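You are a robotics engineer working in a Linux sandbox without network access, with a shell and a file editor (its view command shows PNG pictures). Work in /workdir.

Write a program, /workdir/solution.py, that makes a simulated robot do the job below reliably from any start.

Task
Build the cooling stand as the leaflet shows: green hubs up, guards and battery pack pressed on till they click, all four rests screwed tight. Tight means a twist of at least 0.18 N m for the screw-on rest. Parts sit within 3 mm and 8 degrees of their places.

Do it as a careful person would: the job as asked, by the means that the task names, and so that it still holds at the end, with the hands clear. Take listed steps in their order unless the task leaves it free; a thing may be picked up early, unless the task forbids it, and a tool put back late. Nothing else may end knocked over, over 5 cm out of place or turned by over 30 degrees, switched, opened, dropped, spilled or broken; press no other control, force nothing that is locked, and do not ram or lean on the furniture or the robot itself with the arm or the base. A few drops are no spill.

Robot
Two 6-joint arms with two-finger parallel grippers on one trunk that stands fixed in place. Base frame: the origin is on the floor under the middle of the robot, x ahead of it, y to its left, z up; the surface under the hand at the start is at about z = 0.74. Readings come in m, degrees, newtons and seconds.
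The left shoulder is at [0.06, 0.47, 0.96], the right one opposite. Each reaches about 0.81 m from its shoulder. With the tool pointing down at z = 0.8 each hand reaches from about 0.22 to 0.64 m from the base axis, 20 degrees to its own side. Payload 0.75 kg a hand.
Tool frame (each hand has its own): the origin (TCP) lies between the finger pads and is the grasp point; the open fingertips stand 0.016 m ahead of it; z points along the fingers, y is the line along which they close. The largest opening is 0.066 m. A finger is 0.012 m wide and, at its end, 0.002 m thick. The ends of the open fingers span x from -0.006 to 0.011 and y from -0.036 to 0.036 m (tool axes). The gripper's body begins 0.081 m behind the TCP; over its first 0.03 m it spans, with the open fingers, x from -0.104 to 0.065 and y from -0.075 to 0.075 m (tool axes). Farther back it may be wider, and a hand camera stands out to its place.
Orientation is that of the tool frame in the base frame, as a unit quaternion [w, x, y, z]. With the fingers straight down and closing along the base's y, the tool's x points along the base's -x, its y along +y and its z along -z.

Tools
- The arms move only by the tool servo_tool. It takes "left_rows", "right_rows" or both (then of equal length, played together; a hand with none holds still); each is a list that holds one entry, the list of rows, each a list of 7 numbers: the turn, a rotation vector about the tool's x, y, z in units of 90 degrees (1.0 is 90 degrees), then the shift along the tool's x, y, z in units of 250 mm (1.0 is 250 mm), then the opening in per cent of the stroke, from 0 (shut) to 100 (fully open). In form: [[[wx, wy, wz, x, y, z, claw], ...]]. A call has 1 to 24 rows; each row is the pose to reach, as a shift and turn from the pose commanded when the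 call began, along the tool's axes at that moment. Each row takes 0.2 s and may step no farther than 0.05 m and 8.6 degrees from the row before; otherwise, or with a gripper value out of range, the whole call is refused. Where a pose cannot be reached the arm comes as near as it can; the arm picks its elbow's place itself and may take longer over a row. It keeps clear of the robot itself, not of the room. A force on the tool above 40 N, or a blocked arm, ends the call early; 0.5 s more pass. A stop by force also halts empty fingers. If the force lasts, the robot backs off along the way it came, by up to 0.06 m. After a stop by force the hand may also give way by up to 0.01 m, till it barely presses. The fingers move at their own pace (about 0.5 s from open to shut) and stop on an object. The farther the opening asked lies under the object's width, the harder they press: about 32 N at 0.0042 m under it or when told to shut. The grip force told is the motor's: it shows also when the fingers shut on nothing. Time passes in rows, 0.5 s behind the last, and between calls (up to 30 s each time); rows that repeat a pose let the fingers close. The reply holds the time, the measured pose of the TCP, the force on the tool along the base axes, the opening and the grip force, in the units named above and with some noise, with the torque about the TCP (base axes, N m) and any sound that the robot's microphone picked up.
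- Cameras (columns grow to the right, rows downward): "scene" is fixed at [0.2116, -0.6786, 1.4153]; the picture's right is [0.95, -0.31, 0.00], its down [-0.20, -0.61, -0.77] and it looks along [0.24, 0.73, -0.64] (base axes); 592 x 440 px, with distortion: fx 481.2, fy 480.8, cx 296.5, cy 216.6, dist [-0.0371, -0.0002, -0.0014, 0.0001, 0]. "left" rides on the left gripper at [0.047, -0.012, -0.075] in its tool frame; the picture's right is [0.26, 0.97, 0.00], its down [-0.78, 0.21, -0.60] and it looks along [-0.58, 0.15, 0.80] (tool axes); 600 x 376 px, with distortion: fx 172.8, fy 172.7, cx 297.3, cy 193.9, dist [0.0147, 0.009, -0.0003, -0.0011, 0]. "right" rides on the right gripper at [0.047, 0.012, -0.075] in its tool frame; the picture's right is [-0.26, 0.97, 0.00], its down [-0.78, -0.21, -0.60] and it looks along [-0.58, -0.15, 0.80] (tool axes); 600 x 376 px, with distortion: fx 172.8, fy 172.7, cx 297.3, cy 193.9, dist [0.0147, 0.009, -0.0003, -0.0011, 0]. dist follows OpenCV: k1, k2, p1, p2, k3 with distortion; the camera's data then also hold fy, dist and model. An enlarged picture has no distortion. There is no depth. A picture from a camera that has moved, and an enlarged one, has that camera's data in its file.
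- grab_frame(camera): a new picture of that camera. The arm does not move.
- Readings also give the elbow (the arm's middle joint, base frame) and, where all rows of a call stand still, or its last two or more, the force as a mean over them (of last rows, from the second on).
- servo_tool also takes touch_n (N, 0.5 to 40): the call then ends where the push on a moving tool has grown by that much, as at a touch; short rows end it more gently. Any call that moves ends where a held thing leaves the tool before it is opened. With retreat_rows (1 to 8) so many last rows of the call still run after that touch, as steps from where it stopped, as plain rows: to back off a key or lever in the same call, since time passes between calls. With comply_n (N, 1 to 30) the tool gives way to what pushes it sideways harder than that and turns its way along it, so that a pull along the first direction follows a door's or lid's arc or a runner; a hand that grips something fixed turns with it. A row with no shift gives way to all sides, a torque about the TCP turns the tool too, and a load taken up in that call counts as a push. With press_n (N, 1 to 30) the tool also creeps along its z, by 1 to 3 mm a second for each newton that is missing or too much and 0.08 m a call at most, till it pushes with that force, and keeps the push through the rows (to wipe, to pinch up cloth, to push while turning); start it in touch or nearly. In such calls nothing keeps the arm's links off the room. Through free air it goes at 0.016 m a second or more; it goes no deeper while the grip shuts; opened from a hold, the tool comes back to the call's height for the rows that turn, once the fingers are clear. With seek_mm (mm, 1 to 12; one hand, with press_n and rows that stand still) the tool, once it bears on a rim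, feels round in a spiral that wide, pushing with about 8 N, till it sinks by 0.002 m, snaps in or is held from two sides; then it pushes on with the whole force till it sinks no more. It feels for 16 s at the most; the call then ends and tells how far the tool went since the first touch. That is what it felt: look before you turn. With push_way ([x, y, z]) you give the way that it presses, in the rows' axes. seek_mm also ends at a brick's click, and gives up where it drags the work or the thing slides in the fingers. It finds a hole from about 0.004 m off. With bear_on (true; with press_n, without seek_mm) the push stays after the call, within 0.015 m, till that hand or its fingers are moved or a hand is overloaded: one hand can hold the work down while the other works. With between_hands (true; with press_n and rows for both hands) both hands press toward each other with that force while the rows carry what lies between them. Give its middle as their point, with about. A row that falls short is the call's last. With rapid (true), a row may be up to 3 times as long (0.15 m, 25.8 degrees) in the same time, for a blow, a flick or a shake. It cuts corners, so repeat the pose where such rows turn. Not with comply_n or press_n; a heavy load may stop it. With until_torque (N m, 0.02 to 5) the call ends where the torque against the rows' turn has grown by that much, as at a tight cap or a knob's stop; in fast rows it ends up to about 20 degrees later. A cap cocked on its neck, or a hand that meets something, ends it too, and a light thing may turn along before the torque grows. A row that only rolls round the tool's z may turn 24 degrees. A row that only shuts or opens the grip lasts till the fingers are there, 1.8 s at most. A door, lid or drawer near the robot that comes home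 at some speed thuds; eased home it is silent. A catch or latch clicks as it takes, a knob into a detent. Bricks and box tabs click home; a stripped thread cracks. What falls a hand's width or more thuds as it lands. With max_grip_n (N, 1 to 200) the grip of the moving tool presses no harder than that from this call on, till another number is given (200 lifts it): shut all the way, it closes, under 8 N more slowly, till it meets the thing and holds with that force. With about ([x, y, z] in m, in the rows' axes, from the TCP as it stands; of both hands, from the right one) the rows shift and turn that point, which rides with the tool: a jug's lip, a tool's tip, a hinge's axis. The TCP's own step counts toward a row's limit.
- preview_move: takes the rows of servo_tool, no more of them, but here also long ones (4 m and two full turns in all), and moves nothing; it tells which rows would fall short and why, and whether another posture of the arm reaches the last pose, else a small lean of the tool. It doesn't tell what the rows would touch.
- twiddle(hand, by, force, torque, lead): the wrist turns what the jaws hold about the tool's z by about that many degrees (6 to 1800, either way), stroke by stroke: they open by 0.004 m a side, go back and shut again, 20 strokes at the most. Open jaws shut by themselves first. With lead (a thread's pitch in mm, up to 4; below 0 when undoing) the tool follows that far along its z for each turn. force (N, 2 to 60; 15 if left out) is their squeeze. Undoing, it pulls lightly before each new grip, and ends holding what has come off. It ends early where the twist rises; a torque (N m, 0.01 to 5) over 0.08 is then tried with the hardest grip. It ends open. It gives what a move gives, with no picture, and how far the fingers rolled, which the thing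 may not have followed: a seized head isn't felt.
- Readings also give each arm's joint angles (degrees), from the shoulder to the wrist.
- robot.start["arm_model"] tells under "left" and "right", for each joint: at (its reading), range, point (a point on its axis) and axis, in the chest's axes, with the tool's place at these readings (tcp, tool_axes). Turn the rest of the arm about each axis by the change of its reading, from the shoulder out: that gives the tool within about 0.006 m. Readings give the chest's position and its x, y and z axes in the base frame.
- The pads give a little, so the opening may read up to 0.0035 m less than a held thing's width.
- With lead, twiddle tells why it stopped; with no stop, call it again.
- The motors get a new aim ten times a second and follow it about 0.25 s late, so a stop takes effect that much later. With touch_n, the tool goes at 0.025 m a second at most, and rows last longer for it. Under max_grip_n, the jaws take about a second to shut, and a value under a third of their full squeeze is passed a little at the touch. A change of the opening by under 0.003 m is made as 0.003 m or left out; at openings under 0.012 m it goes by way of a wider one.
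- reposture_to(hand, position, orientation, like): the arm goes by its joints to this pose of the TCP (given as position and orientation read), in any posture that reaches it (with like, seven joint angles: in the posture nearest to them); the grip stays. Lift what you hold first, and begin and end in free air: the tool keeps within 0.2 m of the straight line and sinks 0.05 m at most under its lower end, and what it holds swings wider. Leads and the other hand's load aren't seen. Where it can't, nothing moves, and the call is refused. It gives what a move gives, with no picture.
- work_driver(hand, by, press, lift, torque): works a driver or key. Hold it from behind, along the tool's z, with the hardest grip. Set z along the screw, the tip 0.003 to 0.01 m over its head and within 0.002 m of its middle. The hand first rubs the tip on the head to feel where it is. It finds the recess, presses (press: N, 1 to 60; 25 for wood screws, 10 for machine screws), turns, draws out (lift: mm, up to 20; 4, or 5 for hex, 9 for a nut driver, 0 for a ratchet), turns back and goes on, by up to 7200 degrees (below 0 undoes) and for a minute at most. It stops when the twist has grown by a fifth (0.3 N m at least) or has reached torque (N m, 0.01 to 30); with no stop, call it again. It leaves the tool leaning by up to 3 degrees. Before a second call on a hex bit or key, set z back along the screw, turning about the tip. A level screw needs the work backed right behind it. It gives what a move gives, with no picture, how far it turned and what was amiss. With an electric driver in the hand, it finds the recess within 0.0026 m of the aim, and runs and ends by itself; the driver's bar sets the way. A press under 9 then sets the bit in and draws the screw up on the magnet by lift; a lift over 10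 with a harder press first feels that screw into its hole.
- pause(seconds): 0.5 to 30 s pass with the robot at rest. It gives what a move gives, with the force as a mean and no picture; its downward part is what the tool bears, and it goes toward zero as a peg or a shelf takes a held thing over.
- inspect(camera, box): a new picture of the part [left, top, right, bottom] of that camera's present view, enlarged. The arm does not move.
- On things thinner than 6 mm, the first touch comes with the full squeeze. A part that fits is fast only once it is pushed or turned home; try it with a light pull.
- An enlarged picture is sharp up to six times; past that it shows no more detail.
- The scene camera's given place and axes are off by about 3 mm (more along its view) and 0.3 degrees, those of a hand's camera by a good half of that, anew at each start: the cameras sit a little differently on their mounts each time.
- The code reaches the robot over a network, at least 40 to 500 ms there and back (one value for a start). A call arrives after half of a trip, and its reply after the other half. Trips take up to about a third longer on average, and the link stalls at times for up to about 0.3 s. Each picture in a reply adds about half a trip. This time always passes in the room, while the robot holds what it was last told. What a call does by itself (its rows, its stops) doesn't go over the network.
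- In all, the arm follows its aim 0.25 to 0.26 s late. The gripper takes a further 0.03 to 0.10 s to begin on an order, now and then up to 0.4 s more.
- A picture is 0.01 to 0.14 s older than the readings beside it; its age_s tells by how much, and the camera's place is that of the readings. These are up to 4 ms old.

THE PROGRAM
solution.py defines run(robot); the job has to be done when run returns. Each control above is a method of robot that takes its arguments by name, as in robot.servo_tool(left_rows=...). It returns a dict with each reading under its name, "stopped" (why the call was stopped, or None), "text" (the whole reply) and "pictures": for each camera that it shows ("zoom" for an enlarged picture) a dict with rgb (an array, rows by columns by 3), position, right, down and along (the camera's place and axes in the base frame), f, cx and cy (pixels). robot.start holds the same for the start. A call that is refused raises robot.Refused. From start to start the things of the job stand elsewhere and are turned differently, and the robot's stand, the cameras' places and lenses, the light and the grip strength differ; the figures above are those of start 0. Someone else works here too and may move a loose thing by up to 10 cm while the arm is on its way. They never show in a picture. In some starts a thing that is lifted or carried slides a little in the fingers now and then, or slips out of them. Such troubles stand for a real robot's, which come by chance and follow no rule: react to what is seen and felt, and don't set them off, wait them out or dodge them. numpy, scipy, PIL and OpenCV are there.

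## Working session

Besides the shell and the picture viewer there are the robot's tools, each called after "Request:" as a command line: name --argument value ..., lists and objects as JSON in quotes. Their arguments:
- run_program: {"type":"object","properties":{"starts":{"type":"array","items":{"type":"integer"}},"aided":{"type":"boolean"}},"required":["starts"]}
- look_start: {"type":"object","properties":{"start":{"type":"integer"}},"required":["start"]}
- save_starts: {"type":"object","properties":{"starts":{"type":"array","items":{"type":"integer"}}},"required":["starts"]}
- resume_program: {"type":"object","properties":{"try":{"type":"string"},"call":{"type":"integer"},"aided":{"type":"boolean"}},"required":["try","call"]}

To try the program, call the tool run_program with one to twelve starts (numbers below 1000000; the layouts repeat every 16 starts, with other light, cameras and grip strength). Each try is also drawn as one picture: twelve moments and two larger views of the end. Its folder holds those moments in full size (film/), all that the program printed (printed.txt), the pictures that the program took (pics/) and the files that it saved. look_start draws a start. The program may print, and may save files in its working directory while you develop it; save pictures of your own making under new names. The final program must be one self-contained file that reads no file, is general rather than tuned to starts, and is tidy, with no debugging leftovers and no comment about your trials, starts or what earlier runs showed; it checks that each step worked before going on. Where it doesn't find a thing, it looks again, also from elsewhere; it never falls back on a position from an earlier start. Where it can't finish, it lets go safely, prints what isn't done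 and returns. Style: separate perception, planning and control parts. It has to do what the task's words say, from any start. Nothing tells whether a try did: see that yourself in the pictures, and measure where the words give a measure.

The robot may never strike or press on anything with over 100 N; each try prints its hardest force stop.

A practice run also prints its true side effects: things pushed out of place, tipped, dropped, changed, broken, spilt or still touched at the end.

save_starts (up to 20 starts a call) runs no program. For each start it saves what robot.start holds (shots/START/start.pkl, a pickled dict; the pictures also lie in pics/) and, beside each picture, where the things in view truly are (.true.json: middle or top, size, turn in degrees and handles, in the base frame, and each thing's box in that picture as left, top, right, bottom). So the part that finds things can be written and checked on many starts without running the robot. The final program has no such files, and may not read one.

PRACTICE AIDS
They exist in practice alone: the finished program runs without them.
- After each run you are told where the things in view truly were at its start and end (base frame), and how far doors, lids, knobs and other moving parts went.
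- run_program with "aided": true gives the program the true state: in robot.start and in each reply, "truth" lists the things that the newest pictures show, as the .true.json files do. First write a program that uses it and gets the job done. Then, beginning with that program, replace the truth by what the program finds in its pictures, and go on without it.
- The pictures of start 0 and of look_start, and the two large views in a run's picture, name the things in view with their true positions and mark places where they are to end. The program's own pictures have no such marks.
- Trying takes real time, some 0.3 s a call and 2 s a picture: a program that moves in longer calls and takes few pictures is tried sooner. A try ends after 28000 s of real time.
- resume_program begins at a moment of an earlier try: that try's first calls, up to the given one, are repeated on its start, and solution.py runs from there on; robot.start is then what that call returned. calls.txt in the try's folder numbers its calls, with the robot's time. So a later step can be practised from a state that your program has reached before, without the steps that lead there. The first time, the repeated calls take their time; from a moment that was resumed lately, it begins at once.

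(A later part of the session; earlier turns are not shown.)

```bash
cd /workdir && cat src/s_survey.py src/d_camera.py src/e_find.py
```

```text
# ======================================================================================
# The job: getting to know the table
# ======================================================================================

KIT = {FILTER: 3, FAN: 3, GUARD: 3, BATTERY: 1, POST: 4, REST: 4}


class Bench:
    """Both hands and what they know of the table. One hand works at a time."""

    # Where the hands look from: x, y and the tool's lean ahead.
    PLATE_STATIONS = ((0.44, 0.14, 0), (0.40, 0.30, 10), (0.50, 0.30, 0), (0.36, 0.05, 0))
    STATIONS = {"left": ((0.37, 0.56, 0), (0.58, 0.54, 10), (0.55, 0.30, 10), (0.37, 0.32, 0), (0.38, 0.09, 0)),
                "right": ((0.37, -0.30, 0), (0.57, -0.31, 10), (0.52, -0.09, 20), (0.37, -0.09, 0))}
    # Round the plate: how far back and up from its middle, the tool's roll, its lean ahead and aside.
    CALIBRATION_POSES = ((0.13, 0.17, 0, 10, 0), (0.12, 0.10, 40, 10, 0), (0.12, 0.10, -40, 10, 0),
                         (0.07, 0.11, 0, 30, 0), (0.12, 0.12, 0, 15, 25), (0.12, 0.12, 0, 15, -25),
                         (0.17, 0.10, 0, 0, 0))

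    def __init__(self, robot):
        self.layout = Layout()
        self.hands = {side: Hand(robot, side, self.layout) for side in ("right", "left")}
        self.linkages = {side: hand.linkage for side, hand in self.hands.items()}

    def use(self, side):
        for hand in self.hands.values():
            if hand.side != side:
                hand.park()
        return self.hands[side]

    def calibrate(self):
        """Find the plate, and learn from many views of it what the arms' readings are off by."""
        calibration = None
        for side in ("left", "right"):
            hand = self.use(side)
            view, plate = self.seek_plate(hand)
            calibration = calibration or Calibration([each.camera for each in self.hands.values()],
                                                     level(plate, PLATE_TOP))
            calibration.add(hand.camera, view, plate)
            hand.camera.balance(view, plate)
            wanted = len(calibration.sightings) + len(self.CALIBRATION_POSES) - 1
            for higher in (0, 0.025):
                for back, up, *turns in self.CALIBRATION_POSES if len(calibration.sightings) < wanted else ():
                    with suppress(Setback):
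                        self.sight_plate(hand, calibration, back, up + higher, *turns)
            if len(calibration.sightings) < wanted:
                raise Setback("the stand's plate does not show clearly")
        self.layout.plate = calibration.plate

    @staticmethod
    def sight_plate(hand, calibration, back, up, roll, ahead, aside):
        middle = calibration.plate[:3, 3]
        outward = heading(middle - hand.linkage.shoulder)
        rotation = about(Z, outward) @ about(X, aside) @ about(-Y, ahead) @ about(Z, roll) @ DOWN
        hand.swing_to(drawn_in(hand.linkage, pose(middle - compass(outward) * back + Z * up, rotation), 40))
        view = hand.camera.look(carry(calibration.plate, PLATE.solids[0].corners), 0.01)
        fit = search_shape(view, PLATE, [calibration.plate], (20, 20, 5, 5), 20 * MM)
        fit = fit_shape(view, PLATE, fit.place, (20, 20, 5, 5), 4)
        if fit.score > 0.55:
            calibration.add(hand.camera, view, fit.place)

    def seek_plate(self, hand):
        for x, y, lean in self.PLATE_STATIONS:
            hand.swing_to(pose((x, y * np.sign(hand.linkage.shoulder[1]), 0.97), about(-Y, lean) @ DOWN))
            view = hand.camera.look()
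            fit = find_plate(view)
            if fit.score > 0.55 and fit.count > 200:
                return view, fit.place
        raise Setback("the stand's plate was not found")

    def survey(self):
        """Look over the whole table with both hands."""
        views = []
        for side in ("right", "left"):
            hand = self.use(side)
            hand.arm.open(0.015)
            for x, y, lean in self.STATIONS[side]:
                hand.swing_to(drawn_in(hand.linkage, pose((x, y, 0.96), about(-Y, lean) @ DOWN), 36))
                views.append(hand.camera.look())
                self.register(hand, views[-1])
        self.layout.board = find_board(views)
        if self.layout.board is None:
            raise Setback("the board was not found")
        for fixture in (self.layout.board, find_leaflet(views, self.layout.plate)):
            if fixture is not None:
                self.layout.add_fixture(fixture)
        for part in self.layout.parts:
            part.place = self.layout.grounded(part.shape, part.place)
        self.search(self.layout.plate[:3, 3])

    def look_from(self, point, roll=0):
        """A wide view of the table round a point, by the nearer hand."""
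        side = min(self.hands, key=lambda side: np.linalg.norm(point - self.linkages[side].shoulder))
        hand = self.use(side)
        outward = heading(point - hand.linkage.shoulder)
        station = pose((*(point - compass(outward) * 0.05)[:2], 0.95),
                       about(Z, outward) @ about(-Y, 15) @ about(Z, roll) @ DOWN)
        hand.arm.claw = 0.015
        hand.travel(drawn_in(hand.linkage, station, 36))
        return hand, hand.camera.look()

    def regain_plate(self):
        """Find the plate anew, if it is no longer where it was."""
        layout = self.layout
        _, view = self.look_from(layout.plate[:3, 3] - X * 0.03)
        fit = find_stand(view, layout.stand(), layout.plate)
        note('regain', score=fit.score, moved=(fit.place - layout.plate)[:3, 3] / MM)
        if fit.score > 0.5 and gap(fit.place, layout.plate)[0] > 5 * MM:
            layout.move_plate(level(fit.place, layout.plate[2, 3]))

    def review(self, point, roll=0):
        """Look again round a point: forget the loose parts that are gone, and take in those that are new."""
        layout = self.layout
        hand, view = self.look_from(point, roll)
        for part in layout.loose():
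            near = np.linalg.norm(part.middle - point) < 0.12
            if near and view.share_shown(part.shape, part.place, layout.solids(part, part.middle)) > 0.7:
                if hand.spot(part, 6 * MM) is None:
                    layout.parts.remove(part)
        self.register(hand, view, True)

    def missing(self):
        """The shapes of which fewer are known than the kit has."""
        sure = [part.shape for part in self.layout.parts if not self.layout.doubtful(part)]
        return [shape for shape, count in KIT.items() if sure.count(shape) < count]

    def search(self, point, roll=0):
        """Look farther and farther from a point till the kit is complete."""
        spots = [np.array([x, y, BOARD_TOP]) for x in (0.36, 0.5, 0.64) for y in np.arange(-0.3, 0.55, 0.2)]
        for spot in sorted(spots, key=lambda spot: np.linalg.norm(spot - point)):
            if self.missing():
                with suppress(Setback):
                    self.review(spot, roll)

    def explains(self, view, shape, spot, on_plate):
        """Whether a spot of colour belongs to a known thing. on_plate allows for parts on top of the stand."""
        layout, to_camera = self.layout, inverse(view.camera)
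        ray = carry(to_camera, view.on_level(view.project(spot), TABLE_TOP))[None]
        known = [thing for thing in layout.things() if not on_plate
                 or thing.shape is not PLATE and (not thing.seat or shape in (thing.shape, POST))]
        solids = [solid for thing in known for solid in thing.solids] + layout.fixtures[1:]
        return any(solid.at(to_camera).hides(ray, 3 * MM)[0] for solid in solids)

    def register(self, hand, view, on_plate=False):
        """Take a closer look at whatever in the view may be a part that isn't known yet."""
        layout = self.layout
        for shape, spot in colour_spots(view):
            if shape not in self.missing() or self.explains(view, shape, spot, on_plate):
                continue
            pixel = view.project(spot)
            floor = PLATE_TOP if layout.over_plate(view.on_level(pixel, PLATE_TOP)) else BOARD_TOP - 4 * MM
            spot = view.on_level(pixel, floor + 0.012)
            fit = find_part(hand.camera.look(spot, 0.045), shape, spot, floor, layout.solids(near=spot))
            part = Part(shape, layout.grounded(shape, fit.place) if layout.board else fit.place)
            foot = carry(fit.place, shape.wire)[:, 2].min()
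            apart = all(np.linalg.norm(part.middle - other.middle) > 7 * MM for other in layout.parts)
            if fit.score > 0.6 and -0.02 < foot - floor < 0.05 and apart:
                layout.parts.append(part)


# ======================================================================================
# Perception: the hand cameras, and what the arms' readings are off by
# ======================================================================================

class HandCamera:
    """The camera on a gripper. Its views are placed by the arm's true pose and its own true mount."""

    def __init__(self, robot, arm):
        self.robot, self.arm = robot, arm
        self.lens = View(robot.start["pictures"][arm.side])
        self.given_mount = self.mount = inverse(arm.read_tool) @ self.lens.camera
        self.gains = np.ones(3)

    def balance(self, view, plate):
        """Take out the colour cast, going by the green of the board round the plate."""
        points = carry(plate, rectangle(-0.11, 0.088, -0.19, 0.19, -PLATE_HEIGHT, ANY, 5 * MM)[:, POINT])
        points = points[view.shows(points, [solid.at(plate) for solid in PLATE.solids])]
        if len(points) > 30:
            tone = logs(view.sample(view.project(points)[None])[0])
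            self.gains = self.gains * np.exp(np.array([-0.19, 0, -0.17]) - np.median(tone - tone[:, 1:2], axis=0))

    def look(self, points=None, margin=0.0):
        """A picture of the whole field, or enlarged to just show the points with a margin round them."""
        low, high = np.zeros(2), self.lens.size.astype(float)
        if points is not None:
            points = carry(inverse(self.arm.tool @ self.mount), np.atleast_2d(points))
            pixels, border = self.lens.pixels(points), self.lens.f * margin / np.maximum(points[:, 2:], 0.03)
            corners = np.clip([(pixels - border).min(axis=0), (pixels + border).max(axis=0)], low, high)
            half = np.clip((np.ptp(corners, axis=0) / high).max(), 1 / 6, 1) * high / 2
            middle = np.clip(corners.mean(axis=0), half, high - half)
            low, high = middle - half, middle + half
        reply = self.robot.inspect(camera=self.arm.side, box=[int(round(v)) for v in (*low, *high)])
        screens = [solid.at(inverse(self.mount)) for solid in finger_solids(self.arm.opening)]
        return View(reply["pictures"]["zoom"], self.arm.tool @ self.mount, screens, self.gains)


class Calibration:
    """Finds the joints' offsets, the cameras' mounts and the plate's place from views of the plate."""

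    ARM_DOUBT = np.array([1.5, 1, 1, 3, 3, 4, 2, 2, 2, 0.25, 0.25, 0.25])     # degrees, mm, degrees
    PLATE_DOUBT = np.array([60, 60, 0.7, 15])                                 # mm, degrees
    NOISE = np.repeat([0.5, 0.12], 3)                                         # mm, degrees

    def __init__(self, cameras, plate):
        self.cameras, self.first_plate, self.plate = cameras, plate, plate
        self.sightings = []
        self.doubts = np.r_[np.tile(self.ARM_DOUBT, len(cameras)), self.PLATE_DOUBT]
        self.values = np.zeros(len(self.doubts))

    def unpack(self, values):
        arms = {camera: (row[:6], camera.given_mount @ pose(row[6:9] * MM, spin(row[9:])))
                for camera, row in zip(self.cameras, values[:-4].reshape(-1, 12))}
        return arms, self.first_plate @ pose(values[-4:-1] * MM, spin(Z * values[-1]))

    def misses(self, values):
        arms, plate = self.unpack(values)
        result = [values / self.doubts]
        for camera, q, in_camera in self.sightings:
            offsets, mount = arms[camera]
            tool = camera.arm.linkage.tool(q + offsets)
            error = tool @ mount @ in_camera @ inverse(plate)
            result.append(np.r_[(carry(error, tool[:3, 3]) - tool[:3, 3]) / MM, spin_of(error)] / self.NOISE)
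        return np.concatenate(result)

    def add(self, camera, view, seen_plate):
        """Take in one more view, and put the result to use."""
        self.sightings.append((camera, camera.arm.q, inverse(view.camera) @ seen_plate))
        self.values = least_squares(self.misses, self.values, loss="soft_l1", f_scale=2, xtol=1e-4, ftol=1e-4).x
        arms, self.plate = self.unpack(self.values)
        for each, (offsets, mount) in arms.items():
            each.arm.offsets, each.mount = offsets, mount


# ======================================================================================
# Perception: finding the things
# ======================================================================================

class TopView:
    """The table as seen from straight above at some height, put together from views."""

    LOW, HIGH = np.array([0.25, -0.6]), np.array([0.85, 0.8])

    def __init__(self, views, z, step):
        self.z, self.step = z, step
        cells = np.stack(np.indices(((self.HIGH - self.LOW) / step).astype(int))[::-1], axis=-1)
        points = self.points(cells)
        rgb, self.quality = np.zeros(points.shape, np.float32), np.zeros(points.shape[:2])
        for view in views:
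            to_eye = view.camera[:3, 3] - points
            quality = unit(to_eye)[..., 2] ** 3 * view.shows(points.reshape(-1, 3)).reshape(points.shape[:2])
            better = quality > self.quality
            rgb[better], self.quality[better] = view.sample(view.project(points))[better], quality[better]
        tone = logs(rgb)
        self.seen, self.light = self.quality > 0, tone[..., 1]
        self.red, self.blue = tone[..., 0] - self.light, tone[..., 2] - self.light
        self.green = -self.red - self.blue

    def points(self, cells):
        """The points of cells that are given as column and row."""
        xy = self.LOW + np.asarray(cells)[..., ::-1] * self.step
        return np.concatenate([xy, np.full((*xy.shape[:-1], 1), self.z)], axis=-1)

    def blobs(self, mask, fill, thinnest):
        """The outlines of a mask's patches, with narrow gaps filled and thin streaks left out."""
        mask = (mask & self.seen).astype(np.uint8)
        for operation, size in ((cv2.MORPH_CLOSE, fill), (cv2.MORPH_OPEN, thinnest)):
            kernel = cv2.getStructuringElement(cv2.MORPH_ELLIPSE, (2 * int(size / self.step / 2) + 1,) * 2)
            mask = cv2.morphologyEx(mask, operation, kernel)
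        return list(cv2.findContours(mask, cv2.RETR_EXTERNAL, cv2.CHAIN_APPROX_SIMPLE)[0])


def find_plate(view):
    """The plate is the oblong, green all round, with three green holes in it."""
    top = TopView([view], PLATE_TOP, 4 * MM)
    green = ((np.clip(top.green / 0.25, 0, 1) - 0.5) * top.seen).astype(np.float32)
    around = np.stack([*np.indices((101, 101)) - 50, np.zeros((101, 101))], axis=-1) * top.step
    matches = []
    for yaw in range(0, 360, 5):
        points = around @ about(Z, yaw)
        outside = (np.abs(points[..., :2]) - PLATE_HALF).max(axis=-1)
        bays = np.linalg.norm(points[:, :, None] - BAYS, axis=-1).min(axis=-1) < BAY_RADIUS
        kernel = np.select([bays, outside < 0, outside < 20 * MM], [3, -1, 2]).astype(np.float32)
        _, score, _, cell = cv2.minMaxLoc(cv2.filter2D(green, -1, kernel, borderType=cv2.BORDER_CONSTANT))
        matches.append((score, pose(top.points(cell), about(Z, yaw))))
    guess = max(matches, key=lambda match: match[0])[1]
    guesses = [guess, guess @ turn(Z * 180)]
    fit = search_shape(view, PLATE, guesses, (20, 20, 5, 5), 20 * MM, tries=4)
    return fit_shape(view, PLATE, fit.place, (20, 20, 5, 5), 5)


def find_stand(view, stand, plate):
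    """Fit the stand, as far as it is built, within a hand's width of where its plate was."""
    fits = [fit_shape(view, stand, plate, (3, 1, 0.25, 1), 4)]
    for yaw in range(-30, 31, 5):
        coarse = search_shape(view, stand, [plate @ turn(Z * yaw)], (60, 1, 0.25, 5), 0.11)
        fits.append(search_shape(view, stand, [coarse.place], (20, 1, 0.25, 5), 20 * MM))
    return max(fits, key=lambda fit: fit.score * fit.count)


def find_board(views):
    """The green board as a solid; None if it doesn't show."""
    top = TopView(views, BOARD_TOP, 1.5 * MM)
    patches = top.blobs(top.green > 0.2, 0, 30 * MM)
    large = [patch for patch in patches if cv2.contourArea(patch) * top.step ** 2 > 0.003]
    if not large:
        return None
    corners = top.points(cv2.boxPoints(cv2.minAreaRect(np.vstack(large))))
    return Solid(np.vstack([corners, corners - Z * BOARD_HEIGHT]))


def find_leaflet(views, plate):
    """The leaflet, which leans back behind the board, as a solid; None if it doesn't show."""
    top = TopView(views, TABLE_TOP, 3 * MM)
    behind = carry(inverse(plate), top.points(np.stack(np.indices(top.seen.shape)[::-1], axis=-1)))
    paper = (top.blue - top.red < 0.08) & (behind[..., 0] > 0.1) & (np.abs(behind[..., 1]) < 0.35)
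    patches = top.blobs(paper, 0, 30 * MM)
    if not patches:
        return None
    outline = top.points(max(patches, key=cv2.contourArea)[:, 0])
    hull = outline[ConvexHull(outline[:, :2]).vertices]
    sides = np.roll(hull, -1, axis=0) - hull
    along = unit(sides[(-sides @ plate[:3, 1]).argmax()])
    back = np.cross(Z, along)
    foot = outline[outline @ back < (outline @ back).min() + 12 * MM]
    ends = [foot[pick(foot @ along)] + way * 5 * MM * along for pick, way in ((np.argmin, -1), (np.argmax, 1))]
    return Solid([end + back * depth + Z * height for end in ends
                  for depth, height in ((-4 * MM, 0), (0.11, 0.28), (0.2, 0.28), (0.2, 0))])


def colour_spots(view):
    """Points over the table where the colours suggest a part, each with the shape it may be."""
    top = TopView([view], BOARD_TOP + 10 * MM, 1.25 * MM)
    red, blue, light = top.red, top.blue, top.light
    usual = np.median(light[top.quality > 0.3]) if (top.quality > 0.3).any() else 0.0
    plain = (red > -0.075) & (blue < 0.07)
    yellow = (blue < -0.5) & (red > -0.05) & (red < 0.4) & (light > usual - 0.4)
    pale = plain & (blue > -0.2) & (light > usual + 0.05)
    kinds = ((FILTER, blue - red > 0.5, 4, 0, (35, 85)),             # mask, fill, thinnest, sizes in mm
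             (FAN, top.green > 0.68, 0, 6, (8, 26)),
             (BATTERY, yellow, 0, 8, (25, 80)),
             (GUARD, pale, 6, 12, (35, 85)),
             (REST, plain & ~yellow & (light < usual + 0.15), 0, 13, (20, 48)),
             (REST, (red > 0.4) & (blue < -0.1), 6, 0, (18, 42)),
             (POST, pale, 6, 6, (14, 50)))
    spots = []
    for shape, mask, fill, thinnest, (least, most) in kinds:
        for patch in top.blobs(mask & (top.quality > 0.2), fill * MM, thinnest * MM):
            cell, radius = cv2.minEnclosingCircle(patch)
            if least <= 2 * radius * top.step / MM <= most:
                spots.append((shape, top.points(cell)))
    return spots


def find_part(view, shape, spot, floor, others=()):
    """Fit a part that shows at a spot, whichever way it is turned, over a floor of that height."""
    pixel = view.project(spot)

    def search(rotation, half_height, yaws, leeway, tries):
        middle = view.on_level(pixel, floor + 2 * half_height) - Z * half_height
        guesses = [pose(middle, about(Z, yaw) @ rotation) @ pose(-shape.middle) for yaw in yaws]
        return search_shape(view, shape, guesses, leeway, 8 * MM, others, tries=tries)

    best = search(np.eye(3), shape.height / 2, np.arange(0, shape.period or 1, 10),
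                  (10, 10, 1 if shape is POST else 8, 8), 3)
    if best.score < 0.8 and shape is POST:
        lying = search(about(Y, 90), POST_RADIUS, range(0, 180, 15), (5, 10, 6, 1), 6)
        if view.share_shown(POST, lying.place, others) > 0.85 and has_streak(view, lying.place):
            best = best_of(best, lying)
    elif best.score < 0.8:
        best = best_of(best, find_tilted(view, shape, best.place, others))
    return best if view.share_shown(shape, best.place, others) > 0.6 else Fit(best.place)


def has_streak(view, place):
    """Whether the picture is even along the back of a post that lies there."""
    back = unit(Z + unit(view.camera[:3, 3] - place[:3, 3])) @ place[:3, :3]
    points = np.outer(np.linspace(0.12, 0.88, 30), -Z * POST_HEIGHT) + unit(back * (1, 1, 0)) * POST_RADIUS
    tone = logs(view.sample(view.project(carry(place, points))[None])[0])
    return np.ptp(tone, axis=0).max() < 0.4


def find_tilted(view, shape, place, others):
    """Fit a part that may lie aslant, as over the board's edge."""
    middle = carry(place, shape.middle)
    guesses = [turn(axis * 20, middle) @ level(place) @ turn(Z * yaw)
               for axis in compass(np.arange(0, 360, 45.0)) for yaw in ((-10, 0, 10) if shape.period else (0,))]
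    fit = search_shape(view, shape, guesses, (8, 8, 10, 8), 5 * MM, others, tries=4)
    return fit_shape(view, shape, fit.place, (8, 8, 10, 8), 6, others)


def find_held(view, shape, place, tool, trust):
    """Fit a part that should lie in the fingers as before, but may have slid down or been turned.

    trust is the score with which it was seen so before. Against a poor background a fit is apt
    to stray, so the old place stands unless the picture clearly speaks against it.
    """
    closing, pinch = tool[:3, 1], carry(tool, FINGERTIP * (1, 0, 0.7))
    slid = [pose(unit(closing * closing[2] - Z) * way * MM) @ place for way in (-3, 2, 4, 6, 8, 10, 12, 14)]
    turned = [turn(closing * angle, pinch) @ place for angle in (-24, -16, -8, 8, 16, 24)]
    leeway = (1.5, 1.5, 0.7 if shape is POST else 1.5, 2)
    best = fit_shape(view, shape, place, leeway, 6)
    for guesses, good, gain in ((slid, 0.8, 0.1), (turned, 0.5, 0.2)):
        if best.score < good:
            other = best_of(*(fit_shape(view, shape, guess, leeway, 6) for guess in guesses))
            best = other if other.score > best.score + gain else best
    same = fit_shape(view, shape, place, (0.02,) * 4, 3)
    if best.score > trust or best.score > same.score + 0.2:
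        return best
    return Fit(place, max(same.score, min(trust, 2 * same.score)), same.count)
```

```bash
cd /workdir && cat src/g_plan.py
```

```text
# ======================================================================================
# Planning: what lies where, and how much room there is
# ======================================================================================

@dataclass(frozen=True, eq=False)
class Seat:
    """Where a part belongs."""
    shape: Shape
    place: np.ndarray       # in the plate's frame
    entry: float            # so high over its place the part meets the pins, the stud or the holder


@dataclass(eq=False)
class Part:
    shape: Shape
    place: np.ndarray
    seat: Seat = None

    @property
    def middle(self):
        return carry(self.place, self.shape.middle)

    @property
    def solids(self):
        return [solid.at(self.place) for solid in self.shape.solids]


def settled(shape, place):
    """A place as seen, with a slight tilt taken for an error of sight."""
    axis = place[:3, 2]
    square = Z * np.sign(axis[2]) if abs(axis[2]) > 0.7 else axis * (1, 1, 0)
    if angle_between(axis, square) > 4:
        return place
    return turn(spin_of(swing(axis, square)), carry(place, shape.middle)) @ place


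class Layout:
    """What is known to be on the table."""

    def __init__(self):
        self.plate = None
        self.parts = []
        self.board = None
        self.fixtures, self.fixture_wire = [], np.empty((0, 3))
        self.failures = []          # tool poses in which a step went wrong

    def add_fixture(self, solid):
        self.fixtures.append(solid)
        self.fixture_wire = np.vstack([self.fixture_wire, solid.wire(5 * MM)])

    def move_plate(self, plate):
        """The seated parts go with the plate."""
        for part in self.parts:
            if part.seat:
                part.place = plate @ inverse(self.plate) @ part.place
        self.plate = plate

    def stand(self, without=None):
        """The shape of the stand as far as it is built."""
        return assembly([(part.shape, inverse(self.plate) @ part.place)
                         for part in self.parts if part.seat and part is not without])

    def loose(self, shape=None):
        return [part for part in self.parts if not part.seat and shape in (None, part.shape)]

    def doubtful(self, part):
        """Whether a loose part has so often failed to be taken that it may be something else."""
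        return not part.seat and sum(np.linalg.norm((tool[:3, 3] - part.middle)[:2]) < 25 * MM
                                     for tool in self.failures) > 1

    def things(self, without=None):
        return [Part(PLATE, self.plate)] + [part for part in self.parts if part is not without]

    def solids(self, without=None, near=None, within=0.15):
        return [solid for part in self.things(without) for solid in part.solids
                if near is None or part.shape is PLATE or np.linalg.norm(part.middle - near) < within]

    def over_plate(self, point):
        return (np.abs(carry(inverse(self.plate), point)[:2]) < PLATE_HALF).all()

    def floor(self, point):
        """The height of the table, board or plate under a point."""
        if self.over_plate(point):
            return self.plate[2, 3]
        on_board = self.board.depth(np.array([[*point[:2], BOARD_TOP - 3 * MM]]))[0] < 0
        return BOARD_TOP if on_board else TABLE_TOP

    def grounded(self, shape, place):
        """A place as seen, set onto the floor under it if it is about there."""
        place = settled(shape, place)
        points = carry(place, shape.wire)
        if not 0.001 < abs(place[2, 2]) < 0.999:
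            lift = self.floor(carry(place, shape.middle)) - points[:, 2].min()
        else:
            lift = max(0.0, TABLE_TOP - points[:, 2].min())
        return pose(Z * lift) @ place if abs(lift) < 7 * MM else place

    def free_spots(self, part, near, count):
        """Points on the board with room all round for a part, the nearest to a given point first."""
        radius = np.hypot(*part.shape.half)
        spots = np.array([(x, y, BOARD_TOP) for x in np.arange(0.3, 0.7, 0.01) for y in np.arange(-0.4, 0.6, 0.01)])
        sides = self.board.planes[np.abs(self.board.planes[:, 2]) < 0.5]
        free = (spots @ sides[:, :3].T + sides[:, 3]).max(axis=1) < -radius - 5 * MM
        for thing in self.things(part):
            outside = np.maximum(np.abs(carry(inverse(level(thing.place)), spots)[:, :2]) - thing.shape.half, 0)
            free &= np.linalg.norm(outside, axis=1) > radius + 15 * MM
        chosen = []
        for spot in sorted(spots[free], key=lambda spot: np.linalg.norm(spot[:2] - near)):
            if len(chosen) < count and all(np.linalg.norm(spot - other) > 0.035 for other in chosen):
                chosen.append(spot)
        return chosen


class Obstacles:
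    """Tells how far a hand keeps from all things but one."""

    BODY_MARGIN = 6 * MM

    def __init__(self, layout, without=None):
        solids = layout.fixtures + layout.solids(without)
        self.planes = np.vstack([[(0, 0, 1, -TABLE_TOP)]] + [solid.planes for solid in solids])
        self.firsts = np.cumsum([0, 1] + [len(solid.planes) for solid in solids[:-1]])
        self.wire = np.vstack([layout.fixture_wire]
                              + [carry(part.place, part.shape.wire) for part in layout.things(without)])
        self.failures = layout.failures

    def failed(self, tool):
        """How often a step went wrong with the tool in about this pose, or straight over it."""
        return sum(np.linalg.norm((other - tool)[:2, 3]) < 20 * MM and gap(other, tool)[1] < 13
                   for other in self.failures)

    def room(self, place, solids, radius):
        """The least gap between solids, all within the radius of their frame's origin, and the things."""
        corners = carry(place, np.vstack([solid.corners for solid in solids]))
        least = np.maximum.reduceat(corners @ self.planes[:, :3].T + self.planes[:, 3], self.firsts, axis=1).min()
        near = self.wire[self.wire[:, 2] > corners[:, 2].min() - 0.02]
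        near = carry(inverse(place), near[((near - place[:3, 3]) ** 2).sum(axis=1) < radius ** 2])
        return min(least, *(solid.depth(near).min(initial=0.02) for solid in solids))

    def clearance(self, tool, opening, load=()):
        """The same for a hand, with the solids of a load given in the tool's frame."""
        body = self.room(tool, BODY, 0.23) - self.BODY_MARGIN
        return min(self.room(tool, [*finger_solids(round(opening, 3)), *load], 0.11), max(body, body / 2))


# ======================================================================================
# Planning: grips, moves, strokes and routes
# ======================================================================================

PICK_SPARE, PUT_SPARE = 14 * MM, 8 * MM          # by so much the fingers stand wider than the part
LEAST_BEND = 30                                  # of the elbow: a straighter arm is too stiff to feel


@dataclass(frozen=True, eq=False)
class Grip:
    shape: Shape
    tool: np.ndarray        # the tool's pose in the shape's frame
    width: float
    cost: float = 0.0

    @property
    def load(self):
        return [solid.at(inverse(self.tool)) for solid in self.shape.solids]


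def leaning_grip(shape, lean, turned=False):
    """A grip across the shape's y (or its x, if turned) that leans about the line of closing."""
    foot = {POST: 17 * MM, BATTERY: 11 * MM}.get(shape, 2 * MM)         # the fingers end so far over it
    free = shape.height - foot
    cos, sin = np.cos(np.radians(lean)), abs(np.sin(np.radians(lean)))
    pinch = max(free / 2, free - 8 * MM)
    bite = min((free - pinch - PAD_HALF_WIDTH * sin) / cos, 7 * MM if shape is POST else np.inf)
    tool = pose(-Z * pinch, about(Z, 90 * turned) @ about(-Y, lean) @ DOWN) @ pose(Z * bite - FINGERTIP)
    return Grip(shape, tool, 2 * shape.half[0 if turned else 1], 3.0 if shape is BATTERY and not turned else 0.0)


@cache
def grips_of(shape):
    most = 55 if shape is POST else 50
    return [leaning_grip(shape, lean, turned) for lean in range(-most, most + 1, 5)
            for turned in ((True, False) if shape is BATTERY else (False,))]


def awkwardness(linkage, tool):
    """How ill a tool pose suits an arm for fine work; infinite if it is of no use."""
    if tool[2, 2] > -0.5:
        return np.inf
    q = linkage.angles(tool)
    if q[2] < LEAST_BEND or (q < linkage.low + 6).any() or (q > linkage.high - 6).any() or abs(q[4]) < 12:
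        return np.inf
    slant = angle_between(tool[:3, :3] @ SIGHT, -Z)
    return ((max(0, 55 - q[2]) / 10) ** 2 + (angle_between(tool[:3, 2], -Z) / 28) ** 2
            + (max(0, slant - 45) / 18) ** 2 + (q[3] / 90) ** 2 + (q[5] / 200) ** 2)


def crowding(obstacles, tool, opening):
    """The cost of coming straight down to a tool pose between the things; infinite if it can't."""
    least = np.inf
    for height in (0, 0.012, 0.03, 0.055):
        least = min(least, obstacles.clearance(pose(Z * height) @ tool, opening) - (1 * MM if height == 0 else 2 * MM))
        if least < -3 * MM:
            return np.inf
    return (max(0.0, 3 * MM - least) / (2.5 * MM)) ** 2 + max(0.0, -least) / (0.1 * MM)


def best_stance(linkage, obstacles, grip, place, spare, way=-Z):
    """The cost and the pose of the best stance with a grip on a thing at a place, pointing about that way."""
    tools = [place @ symmetry @ grip.tool for symmetry in grip.shape.symmetries]
    tools = [tool for tool in tools if tool[:3, 2] @ way > 0]
    best = np.inf, None
    for cost, tool in sorted(((awkwardness(linkage, tool), tool) for tool in tools), key=lambda pair: pair[0]):
        if cost >= best[0] - 1:
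            break
        cost += crowding(obstacles, tool, min(grip.width + spare, WIDEST)) + 2 * obstacles.failed(tool)
        if cost < best[0]:
            best = cost, tool
    return best


def stances(linkages, obstacles, shape, place, spare, way=-Z):
    """The best stance for each arm and grip that can be used at a place."""
    table = {(side, grip): best_stance(linkage, obstacles, grip, place, spare, way)
             for side, linkage in linkages.items() for grip in grips_of(shape)
             if np.linalg.norm(place[:3, 3] - linkage.shoulder) < linkage.REACH}
    return {key: stance for key, stance in table.items() if stance[1] is not None}


@dataclass
class Move:
    """One pick and one put by one arm."""
    cost: float
    side: str = None
    grip: Grip = None
    pick: np.ndarray = None         # tool poses
    put: np.ndarray = None
    part: Part = None
    final: bool = True              # else the part is set down on the way, to be taken anew


def cheapest(moves):
    return min(moves, key=lambda move: move.cost, default=Move(np.inf))


def join(picks, puts, care=1.0):
    """The best move between two tables of stances; care weighs the put against the pick."""
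    return cheapest(Move(cost + care * puts[key][0] + key[1].cost, *key, tool, puts[key][1])
                    for key, (cost, tool) in picks.items() if key in puts)


def resting_places(layout, part):
    """Places on the board where a part can wait: near it, and near the middle between the arms."""
    spots = layout.free_spots(part, (0.37, 0.0), 3) + layout.free_spots(part, (0.42, part.middle[1]), 2)
    return [pose(spot + Z * part.shape.height, about(Z, yaw))
            for spot in spots for yaw in range(0, part.shape.period or 1, 45)]


def plan_put_aside(linkage, layout, part, grip):
    """The tool pose in which an arm can best set down the part that it holds; or None."""
    obstacles = Obstacles(layout, part)
    options = [best_stance(linkage, obstacles, grip, place, PICK_SPARE) for place in resting_places(layout, part)]
    return min(options, key=lambda option: option[0], default=(np.inf, None))[1]


def plan_move(linkages, layout, parts, seat):
    """The next move toward getting one of the parts to a seat: straight there, or to a place between."""
    detour, care = 8.0, 1.5
    options = []
    for part in parts:
        obstacles = Obstacles(layout, part)
        options.append((part, obstacles, stances(linkages, obstacles, part.shape, part.place, PICK_SPARE),
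                        stances(linkages, obstacles, part.shape, layout.plate @ seat.place, PUT_SPARE)))
    best = cheapest(replace(join(picks, puts, care), part=part) for part, _, picks, puts in options)
    for part, obstacles, picks, puts in options:
        ideal = care * min((cost for cost, _ in puts.values()), default=np.inf)
        for place in resting_places(layout, part) if picks and best.cost > ideal + detour else ():
            between = stances(linkages, obstacles, part.shape, place, PICK_SPARE)
            first = join(picks, between)
            cost = first.cost + detour + join(between, puts, care).cost
            best = cheapest([best, replace(first, cost=cost, part=part, final=False)])
    return best if best.cost < np.inf else None


def plan_tipping(linkages, layout, part, way):
    """A move that lets the battery pack go so far aslant that it tips onto its next side; or None.

    Its top is to go the given way, or either way if that is down.
    """
    obstacles = Obstacles(layout, part)
    picks = stances(linkages, obstacles, part.shape, part.place, PICK_SPARE, way)
    moves = []
    for place in resting_places(layout, part):
        aslant = place @ turn(Y * 65, part.shape.middle)
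        aslant[2, 3] += BOARD_TOP - carry(aslant, part.shape.wire)[:, 2].min()
        moves.append(join(picks, stances(linkages, obstacles, part.shape, aslant, PUT_SPARE)))
    best = cheapest(moves)
    return replace(best, part=part, final=False) if best.cost < np.inf else None


@dataclass
class Stroke:
    """How an arm can turn a screw-on rest: clockwise about its stud, from a heading on."""
    side: str
    grip: Grip
    first: float
    length: float

    def tool(self, top, angle=0.0):
        return pose(top, about(Z, self.first - angle)) @ self.grip.tool


def room_to_turn(linkage, obstacles, tool, opening):
    return (awkwardness(linkage, tool) < np.inf and linkage.angles(tool)[2] > LEAST_BEND + 6
            and obstacles.clearance(tool, opening) > 3 * MM)


def plan_stroke(linkages, obstacles, top):
    """The longest stroke about the top of a rest, with no more lean than is worth while; or None."""
    step, options = 5, []
    headings = np.arange(360, 0, -step)
    for (side, linkage), lean in itertools.product(linkages.items(), range(0, 51, 5)):
        grip = leaning_grip(REST, lean)
        free = [room_to_turn(linkage, obstacles, pose(top, about(Z, each)) @ grip.tool, grip.width + PICK_SPARE)
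                for each in headings]
        for is_free, run in itertools.groupby(range(2 * len(free)), key=lambda i: free[i % len(free)]):
            run = list(run)
            if is_free and len(run) > 4:
                length = min(step * (len(run) - 1), 300)
                options.append((length / (1 + lean / 60), Stroke(side, grip, headings[run[0] % len(free)], length)))
    return max(options, key=lambda option: option[0])[1] if options else None


def drawn_in(linkage, tool, elbow):
    """The tool pose, moved toward the shoulder till the elbow is bent by at least so much."""
    inward = unit((linkage.shoulder - tool[:3, 3] + tool[:3, 2] * linkage.HAND) * (1, 1, 0))
    while linkage.angles(tool)[2] < elbow and np.linalg.norm((tool[:3, 3] - linkage.shoulder)[:2]) > 0.2:
        tool = pose(inward * 4 * MM) @ tool
    return tool


def straight(linkage, start, end):
    distance, angle = gap(start, end)
    count = int(max(distance / 0.02, angle / 8)) + 1
    return [linkage.angles(blend(start, end, (i + 1) / count)) for i in range(count)]


def plan_route(linkage, obstacles, start, goal, opening, load=()):
    """Joint angles from one tool pose to another: up, across over everything, and down.

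    It keeps as low as it can, yet over the height of any loose part, known or not.
    """
    tips = np.vstack([solid.corners for solid in [*finger_solids(round(opening, 3)), *load]])
    routes = []
    for height, elbow in ((0.82, 26), (0.84, 26), (0.86, 28), (0.88, 30), (0.90, 34), (0.925, 45), (0.95, 60), (1.0, 75)):
        above = [drawn_in(linkage, pose(Z * max(0, height - end[2, 3])) @ end, elbow) for end in (start, goal)]
        first, last = (linkage.angles(tool) for tool in above)
        across = np.linspace(first, last, int(np.abs(last - first).max() / 2.5) + 2)
        room = min(min(obstacles.clearance(tool, opening, load), carry(tool, tips)[:, 2].min() - BOARD_TOP - POST_HEIGHT)
                   for tool in map(linkage.tool, across))
        routes.append((room, straight(linkage, start, above[0]) + list(across) + straight(linkage, above[1], goal)))
        if room > 13 * MM:
            break
    return max(routes, key=lambda route: route[0])[1]
```

```bash
cd /workdir && ls runs/034_start23 runs/034_start23/film; cat dev/rec.py dev/x_full.py; cat dev/ev.py dev/sb.py dev/rep.py
```

```text
runs/034_start23:
calls.txt
film
film.png
log.pkl
pics
printed.txt
solution.py

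runs/034_start23/film:
00_0s.png
01_58s.png
02_122s.png
03_195s.png
04_307s.png
05_473s.png
06_726s.png
07_894s.png
08_1104s.png
09_1361s.png
10_1763s.png
11_2082s.png


# ---- development harness ----
import pickle, time, traceback
np.set_printoptions(precision=2, suppress=True, linewidth=220)
LOG = []
def note(kind, **kw):
    LOG.append(dict(kind=kind, **kw))
def dump():
    pickle.dump(LOG, open('log.pkl', 'wb'))
class Recorder:
    def __init__(s, robot):
        s.robot = robot; s.start = robot.start; s.Refused = robot.Refused; s.n = 0; s.last = robot.start
    def __getattr__(s, name):
        def call(**kw):
            r = getattr(s.robot, name)(**kw); s.n += 1; s.last = r
            note('call', n=s.n, name=name, kw=kw, r={k: v for k, v in r.items() if k not in ('pictures', 'arm_model')},
                 pic={k: v for k, v in r['pictures']['zoom'].items() if k != 'rgb'} if 'zoom' in r.get('pictures', {}) else None)
            return r
        return call
_look=HandCamera.look
def look(s,points=None,margin=0.0):
    v=_look(s,points,margin); v.n=s.robot.n
    note('look',n=v.n,side=s.arm.side,q=s.arm.q,opening=s.arm.opening,camera=v.camera,mount=s.mount,gains=s.gains,tool=s.arm.tool,points=points); return v
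HandCamera.look=look
def _logged(f):
    def g(view,shape,*a,**k):
        _logged.depth+=1
        try: r=f(view,shape,*a,**k)
        finally: _logged.depth-=1
        if _logged.depth==0: note('fit',fn=f.__name__,n=getattr(view,'n',0),shape=shape.name,place=r.place,score=r.score,count=r.count,args=[x for x in a if isinstance(x,(np.ndarray,float,tuple)) and not (isinstance(x,tuple) and x and isinstance(x[0],Solid))])
        return r
    return g
_logged.depth=0
find_part,find_tilted,search_shape,fit_shape,find_held,find_stand=map(_logged,(find_part,find_tilted,search_shape,fit_shape,find_held,find_stand))
def snapshot(b,tag='',**kw):
    L=b.layout
    note('state',**kw,tag=tag,n=b.hands['left'].arm.robot.n,plate=L.plate,parts=[(p.shape.name,p.place,SEATS.index(p.seat) if p.seat else None) for p in L.parts],fixtures=[f.corners for f in L.fixtures],
         hands={s:dict(offsets=h.arm.offsets,mount=h.camera.mount,given=h.camera.given_mount,gains=h.camera.gains,aim=h.arm.aim,claw=h.arm.claw,parked=h.parked,lens=(h.camera.lens.f,h.camera.lens.centre)) for s,h in b.hands.items()})
def restore(robot,st,start):
    blank=lambda f,c:dict(rgb=np.zeros((376,600,3),np.uint8),f=f,cx=c[0],cy=c[1],position=[0,0,0],right=[1,0,0],down=[0,1,0],along=[0,0,1])
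    robot.start={**start,**robot.start,'pictures':{s:blank(*h['lens']) for s,h in st['hands'].items()}}
    LOG[0]['r']={k:v for k,v in robot.start.items() if k!='pictures'}
    b=Bench(robot); L=b.layout; S={s.name:s for s in KIT}; L.plate=st['plate']; L.parts=[Part(S[n],p,None if se is None or se is False else SEATS[se]) for n,p,se in st['parts']]
    for c in st['fixtures']: L.add_fixture(Solid(c))
    L.board=L.fixtures[0]
    for s,h in b.hands.items():
        d=st['hands'][s]; h.arm.offsets=d['offsets']; h.camera.mount=d['mount']; h.camera.given_mount=d['given']; h.camera.gains=d['gains']; h.arm.aim=d['aim']; h.arm.claw=d['claw']; h.parked=d['parked']
    snapshot(b,'restored'); return b
def run(robot):
    r = Recorder(robot)
    note('start', r={k: v for k, v in robot.start.items() if k != 'pictures'})
    try:
        experiment(r)
    except Exception:
        print('\n'.join(l for l in traceback.format_exc().splitlines() if 'File' in l or not l.startswith(' '))[-900:])
    finally:
        dump()
def experiment(robot):
    if 'STATE' in globals() and robot.start['clock']>1:
        b=restore(robot,*STATE); B=Builder(b); B.done=SEATS[:STATE[0].get('done',0)]
    else:
        b=Bench(robot); B=Builder(b); b.calibrate(); b.survey(); snapshot(b,'step',done=0)
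        if b.missing(): print([sum(p.shape is s for p in b.layout.parts) for s in KIT])
    try: B.build()
    except Setback as s: print('Stopped:',s)
    B.finish()
from rep import *
def fmt(v):
    if isinstance(v,np.ndarray): return '' if v.shape==(4,4) else str(np.round(v,1).ravel().tolist()).replace(', ',',')
    if isinstance(v,(float,np.floating)): return '%.4g'%v
    return str(v)
r=Run(sys.argv[1]); skip=set(sys.argv[2].split(',')) if len(sys.argv)>2 else set(); lo=int(sys.argv[3]) if len(sys.argv)>3 else 0; hi=int(sys.argv[4]) if len(sys.argv)>4 else 1e9; on=False; sc=[]; n=0
for e in r.L:
    k=e['kind']
    if k=='call': n=e['n']
    if k=='state' and e['tag']!='cal': on=True
    if not on or not lo<=n<=hi: continue
    if k=='fit': sc.append('%s%.2f'%(e['shape'].split()[-1][:2],e['score']))
    if k=='call':
        if e['r'].get('stopped') or e['r'].get('sound'): print(n,'  !!',e['name'],e['r'].get('stopped'),e['r'].get('sound'))
    elif k not in('look','fit','state','start') and k not in skip:
        print(n,k,*[f'{a}={fmt(b)}' for a,b in e.items() if a not in('kind','n') and fmt(b)],*sc); sc=[]
"""sb.py RUN... : list setbacks with call numbers and preceding fits"""
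from rep import *
for run in sys.argv[1:]:
    r=Run(run); n=0; fits=[]; plan=None; seen=collections=None; out=[]
    for e in r.L:
        if e['kind']=='call': n=e['n']
        if e['kind']=='fit': fits.append('%d%s%.2f/%d'%(e['n'],e['shape'].split()[-1][:2],e['score'],e['count']))
        if e['kind']=='plan': plan='%s%s at%s lean%d'%(e['side'][0],'' if e['final'] else '~',e['at'].round().astype(int).tolist(),e['lean']); fits=[]
        if e['kind']=='setback': out.append('%d %s [%s] %s'%(n,e['why'][-28:],plan,' '.join(fits[-3:]))); fits=[]
    print(run,*out[:12],sep='\n   ')
from load import *
SHAPES={s.name:s for s in(PLATE,FILTER,FAN,GUARD,BATTERY,POST,REST)}
class Run:
    def __init__(s,run):
        s.dir=(glob.glob(f'../runs/{run}') or glob.glob(f'../runs/{run}*'))[0]; s.L=pickle.load(open(s.dir+'/log.pkl','rb')); fs=sorted(glob.glob(s.dir+'/pics/*_zoom.png'),key=lambda f:int(os.path.basename(f).split('_')[0]))
        ins=[e for e in s.L if e['kind']=='call' and e['name']=='inspect']; s.F={e['n']:f for e,f in zip(ins,fs[len(fs)-len(ins):])}
        s.looks={e['n']:e for e in s.L if e['kind']=='look'}; s.start=s.L[0]['r']
    def of(s,k): return [e for e in s.L if e['kind']==k]
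    def view(s,n):
        e=s.looks[n]; return View(loadpic(s.F[n]),e['camera'],[x.at(inverse(e['mount'])) for x in finger_solids(e['opening'])],e['gains'])
    def layout(s,i=-1):
        st=s.of('state')[i]; L=Layout(); L.plate=st['plate']; L.parts=[Part(SHAPES[n],p,None if se is None or se is False else SEATS[se]) for n,p,se in st['parts']]
        for c in st['fixtures']: L.add_fixture(Solid(c))
        L.board=L.fixtures[0] if L.fixtures else None; return L
    def show(s,ns,cols=4,sc=.62,fits=True,crop=None):
        ims=[]
        for n in ns:
            fs=[e for e in s.of('fit') if e['n']==n]; last={(e['shape'],tuple(np.round(e['place'][:2,3]/.03))):e for e in fs}
            im=draw(s.view(n),[(SHAPES[e['shape']],e['place']) for e in last.values()] if fits else [],sc if sc>=1 else 1)
            if sc<1: im=cv2.resize(im,None,fx=sc,fy=sc,interpolation=cv2.INTER_AREA)
            ims.append(label(im,f"{n} "+' '.join('%s %.2f/%d'%(e['shape'].split()[-1],e['score'],e['count']) for e in last.values())))
        cv2.imwrite('../pics/m.png',grid(ims,cols))
if __name__=='__main__':
    r=Run(sys.argv[1]); L=r.layout(); tr=r.start['truth']; P0=truthpose([t for t in tr if 'plate' in t['name']][0]); E=P0@inverse(L.plate); print('plate off',(L.plate-P0)[:3,3]/MM)
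    for p in L.parts:
        c=carry(E,p.middle); t=min(tr,key=lambda t:np.linalg.norm(t['centre']-c)); d=(c-t['centre'])/MM
        print(p.shape.name[-6:],(c/MM).round(),'tilt %.0f'%angle_between(p.place[:3,2],Z),d.round(1) if np.linalg.norm(d)<15 else '',end=' | ')
    r.show([e['n'] for e in r.of('fit') if e['fn']=='find_part'],6,.42)
```

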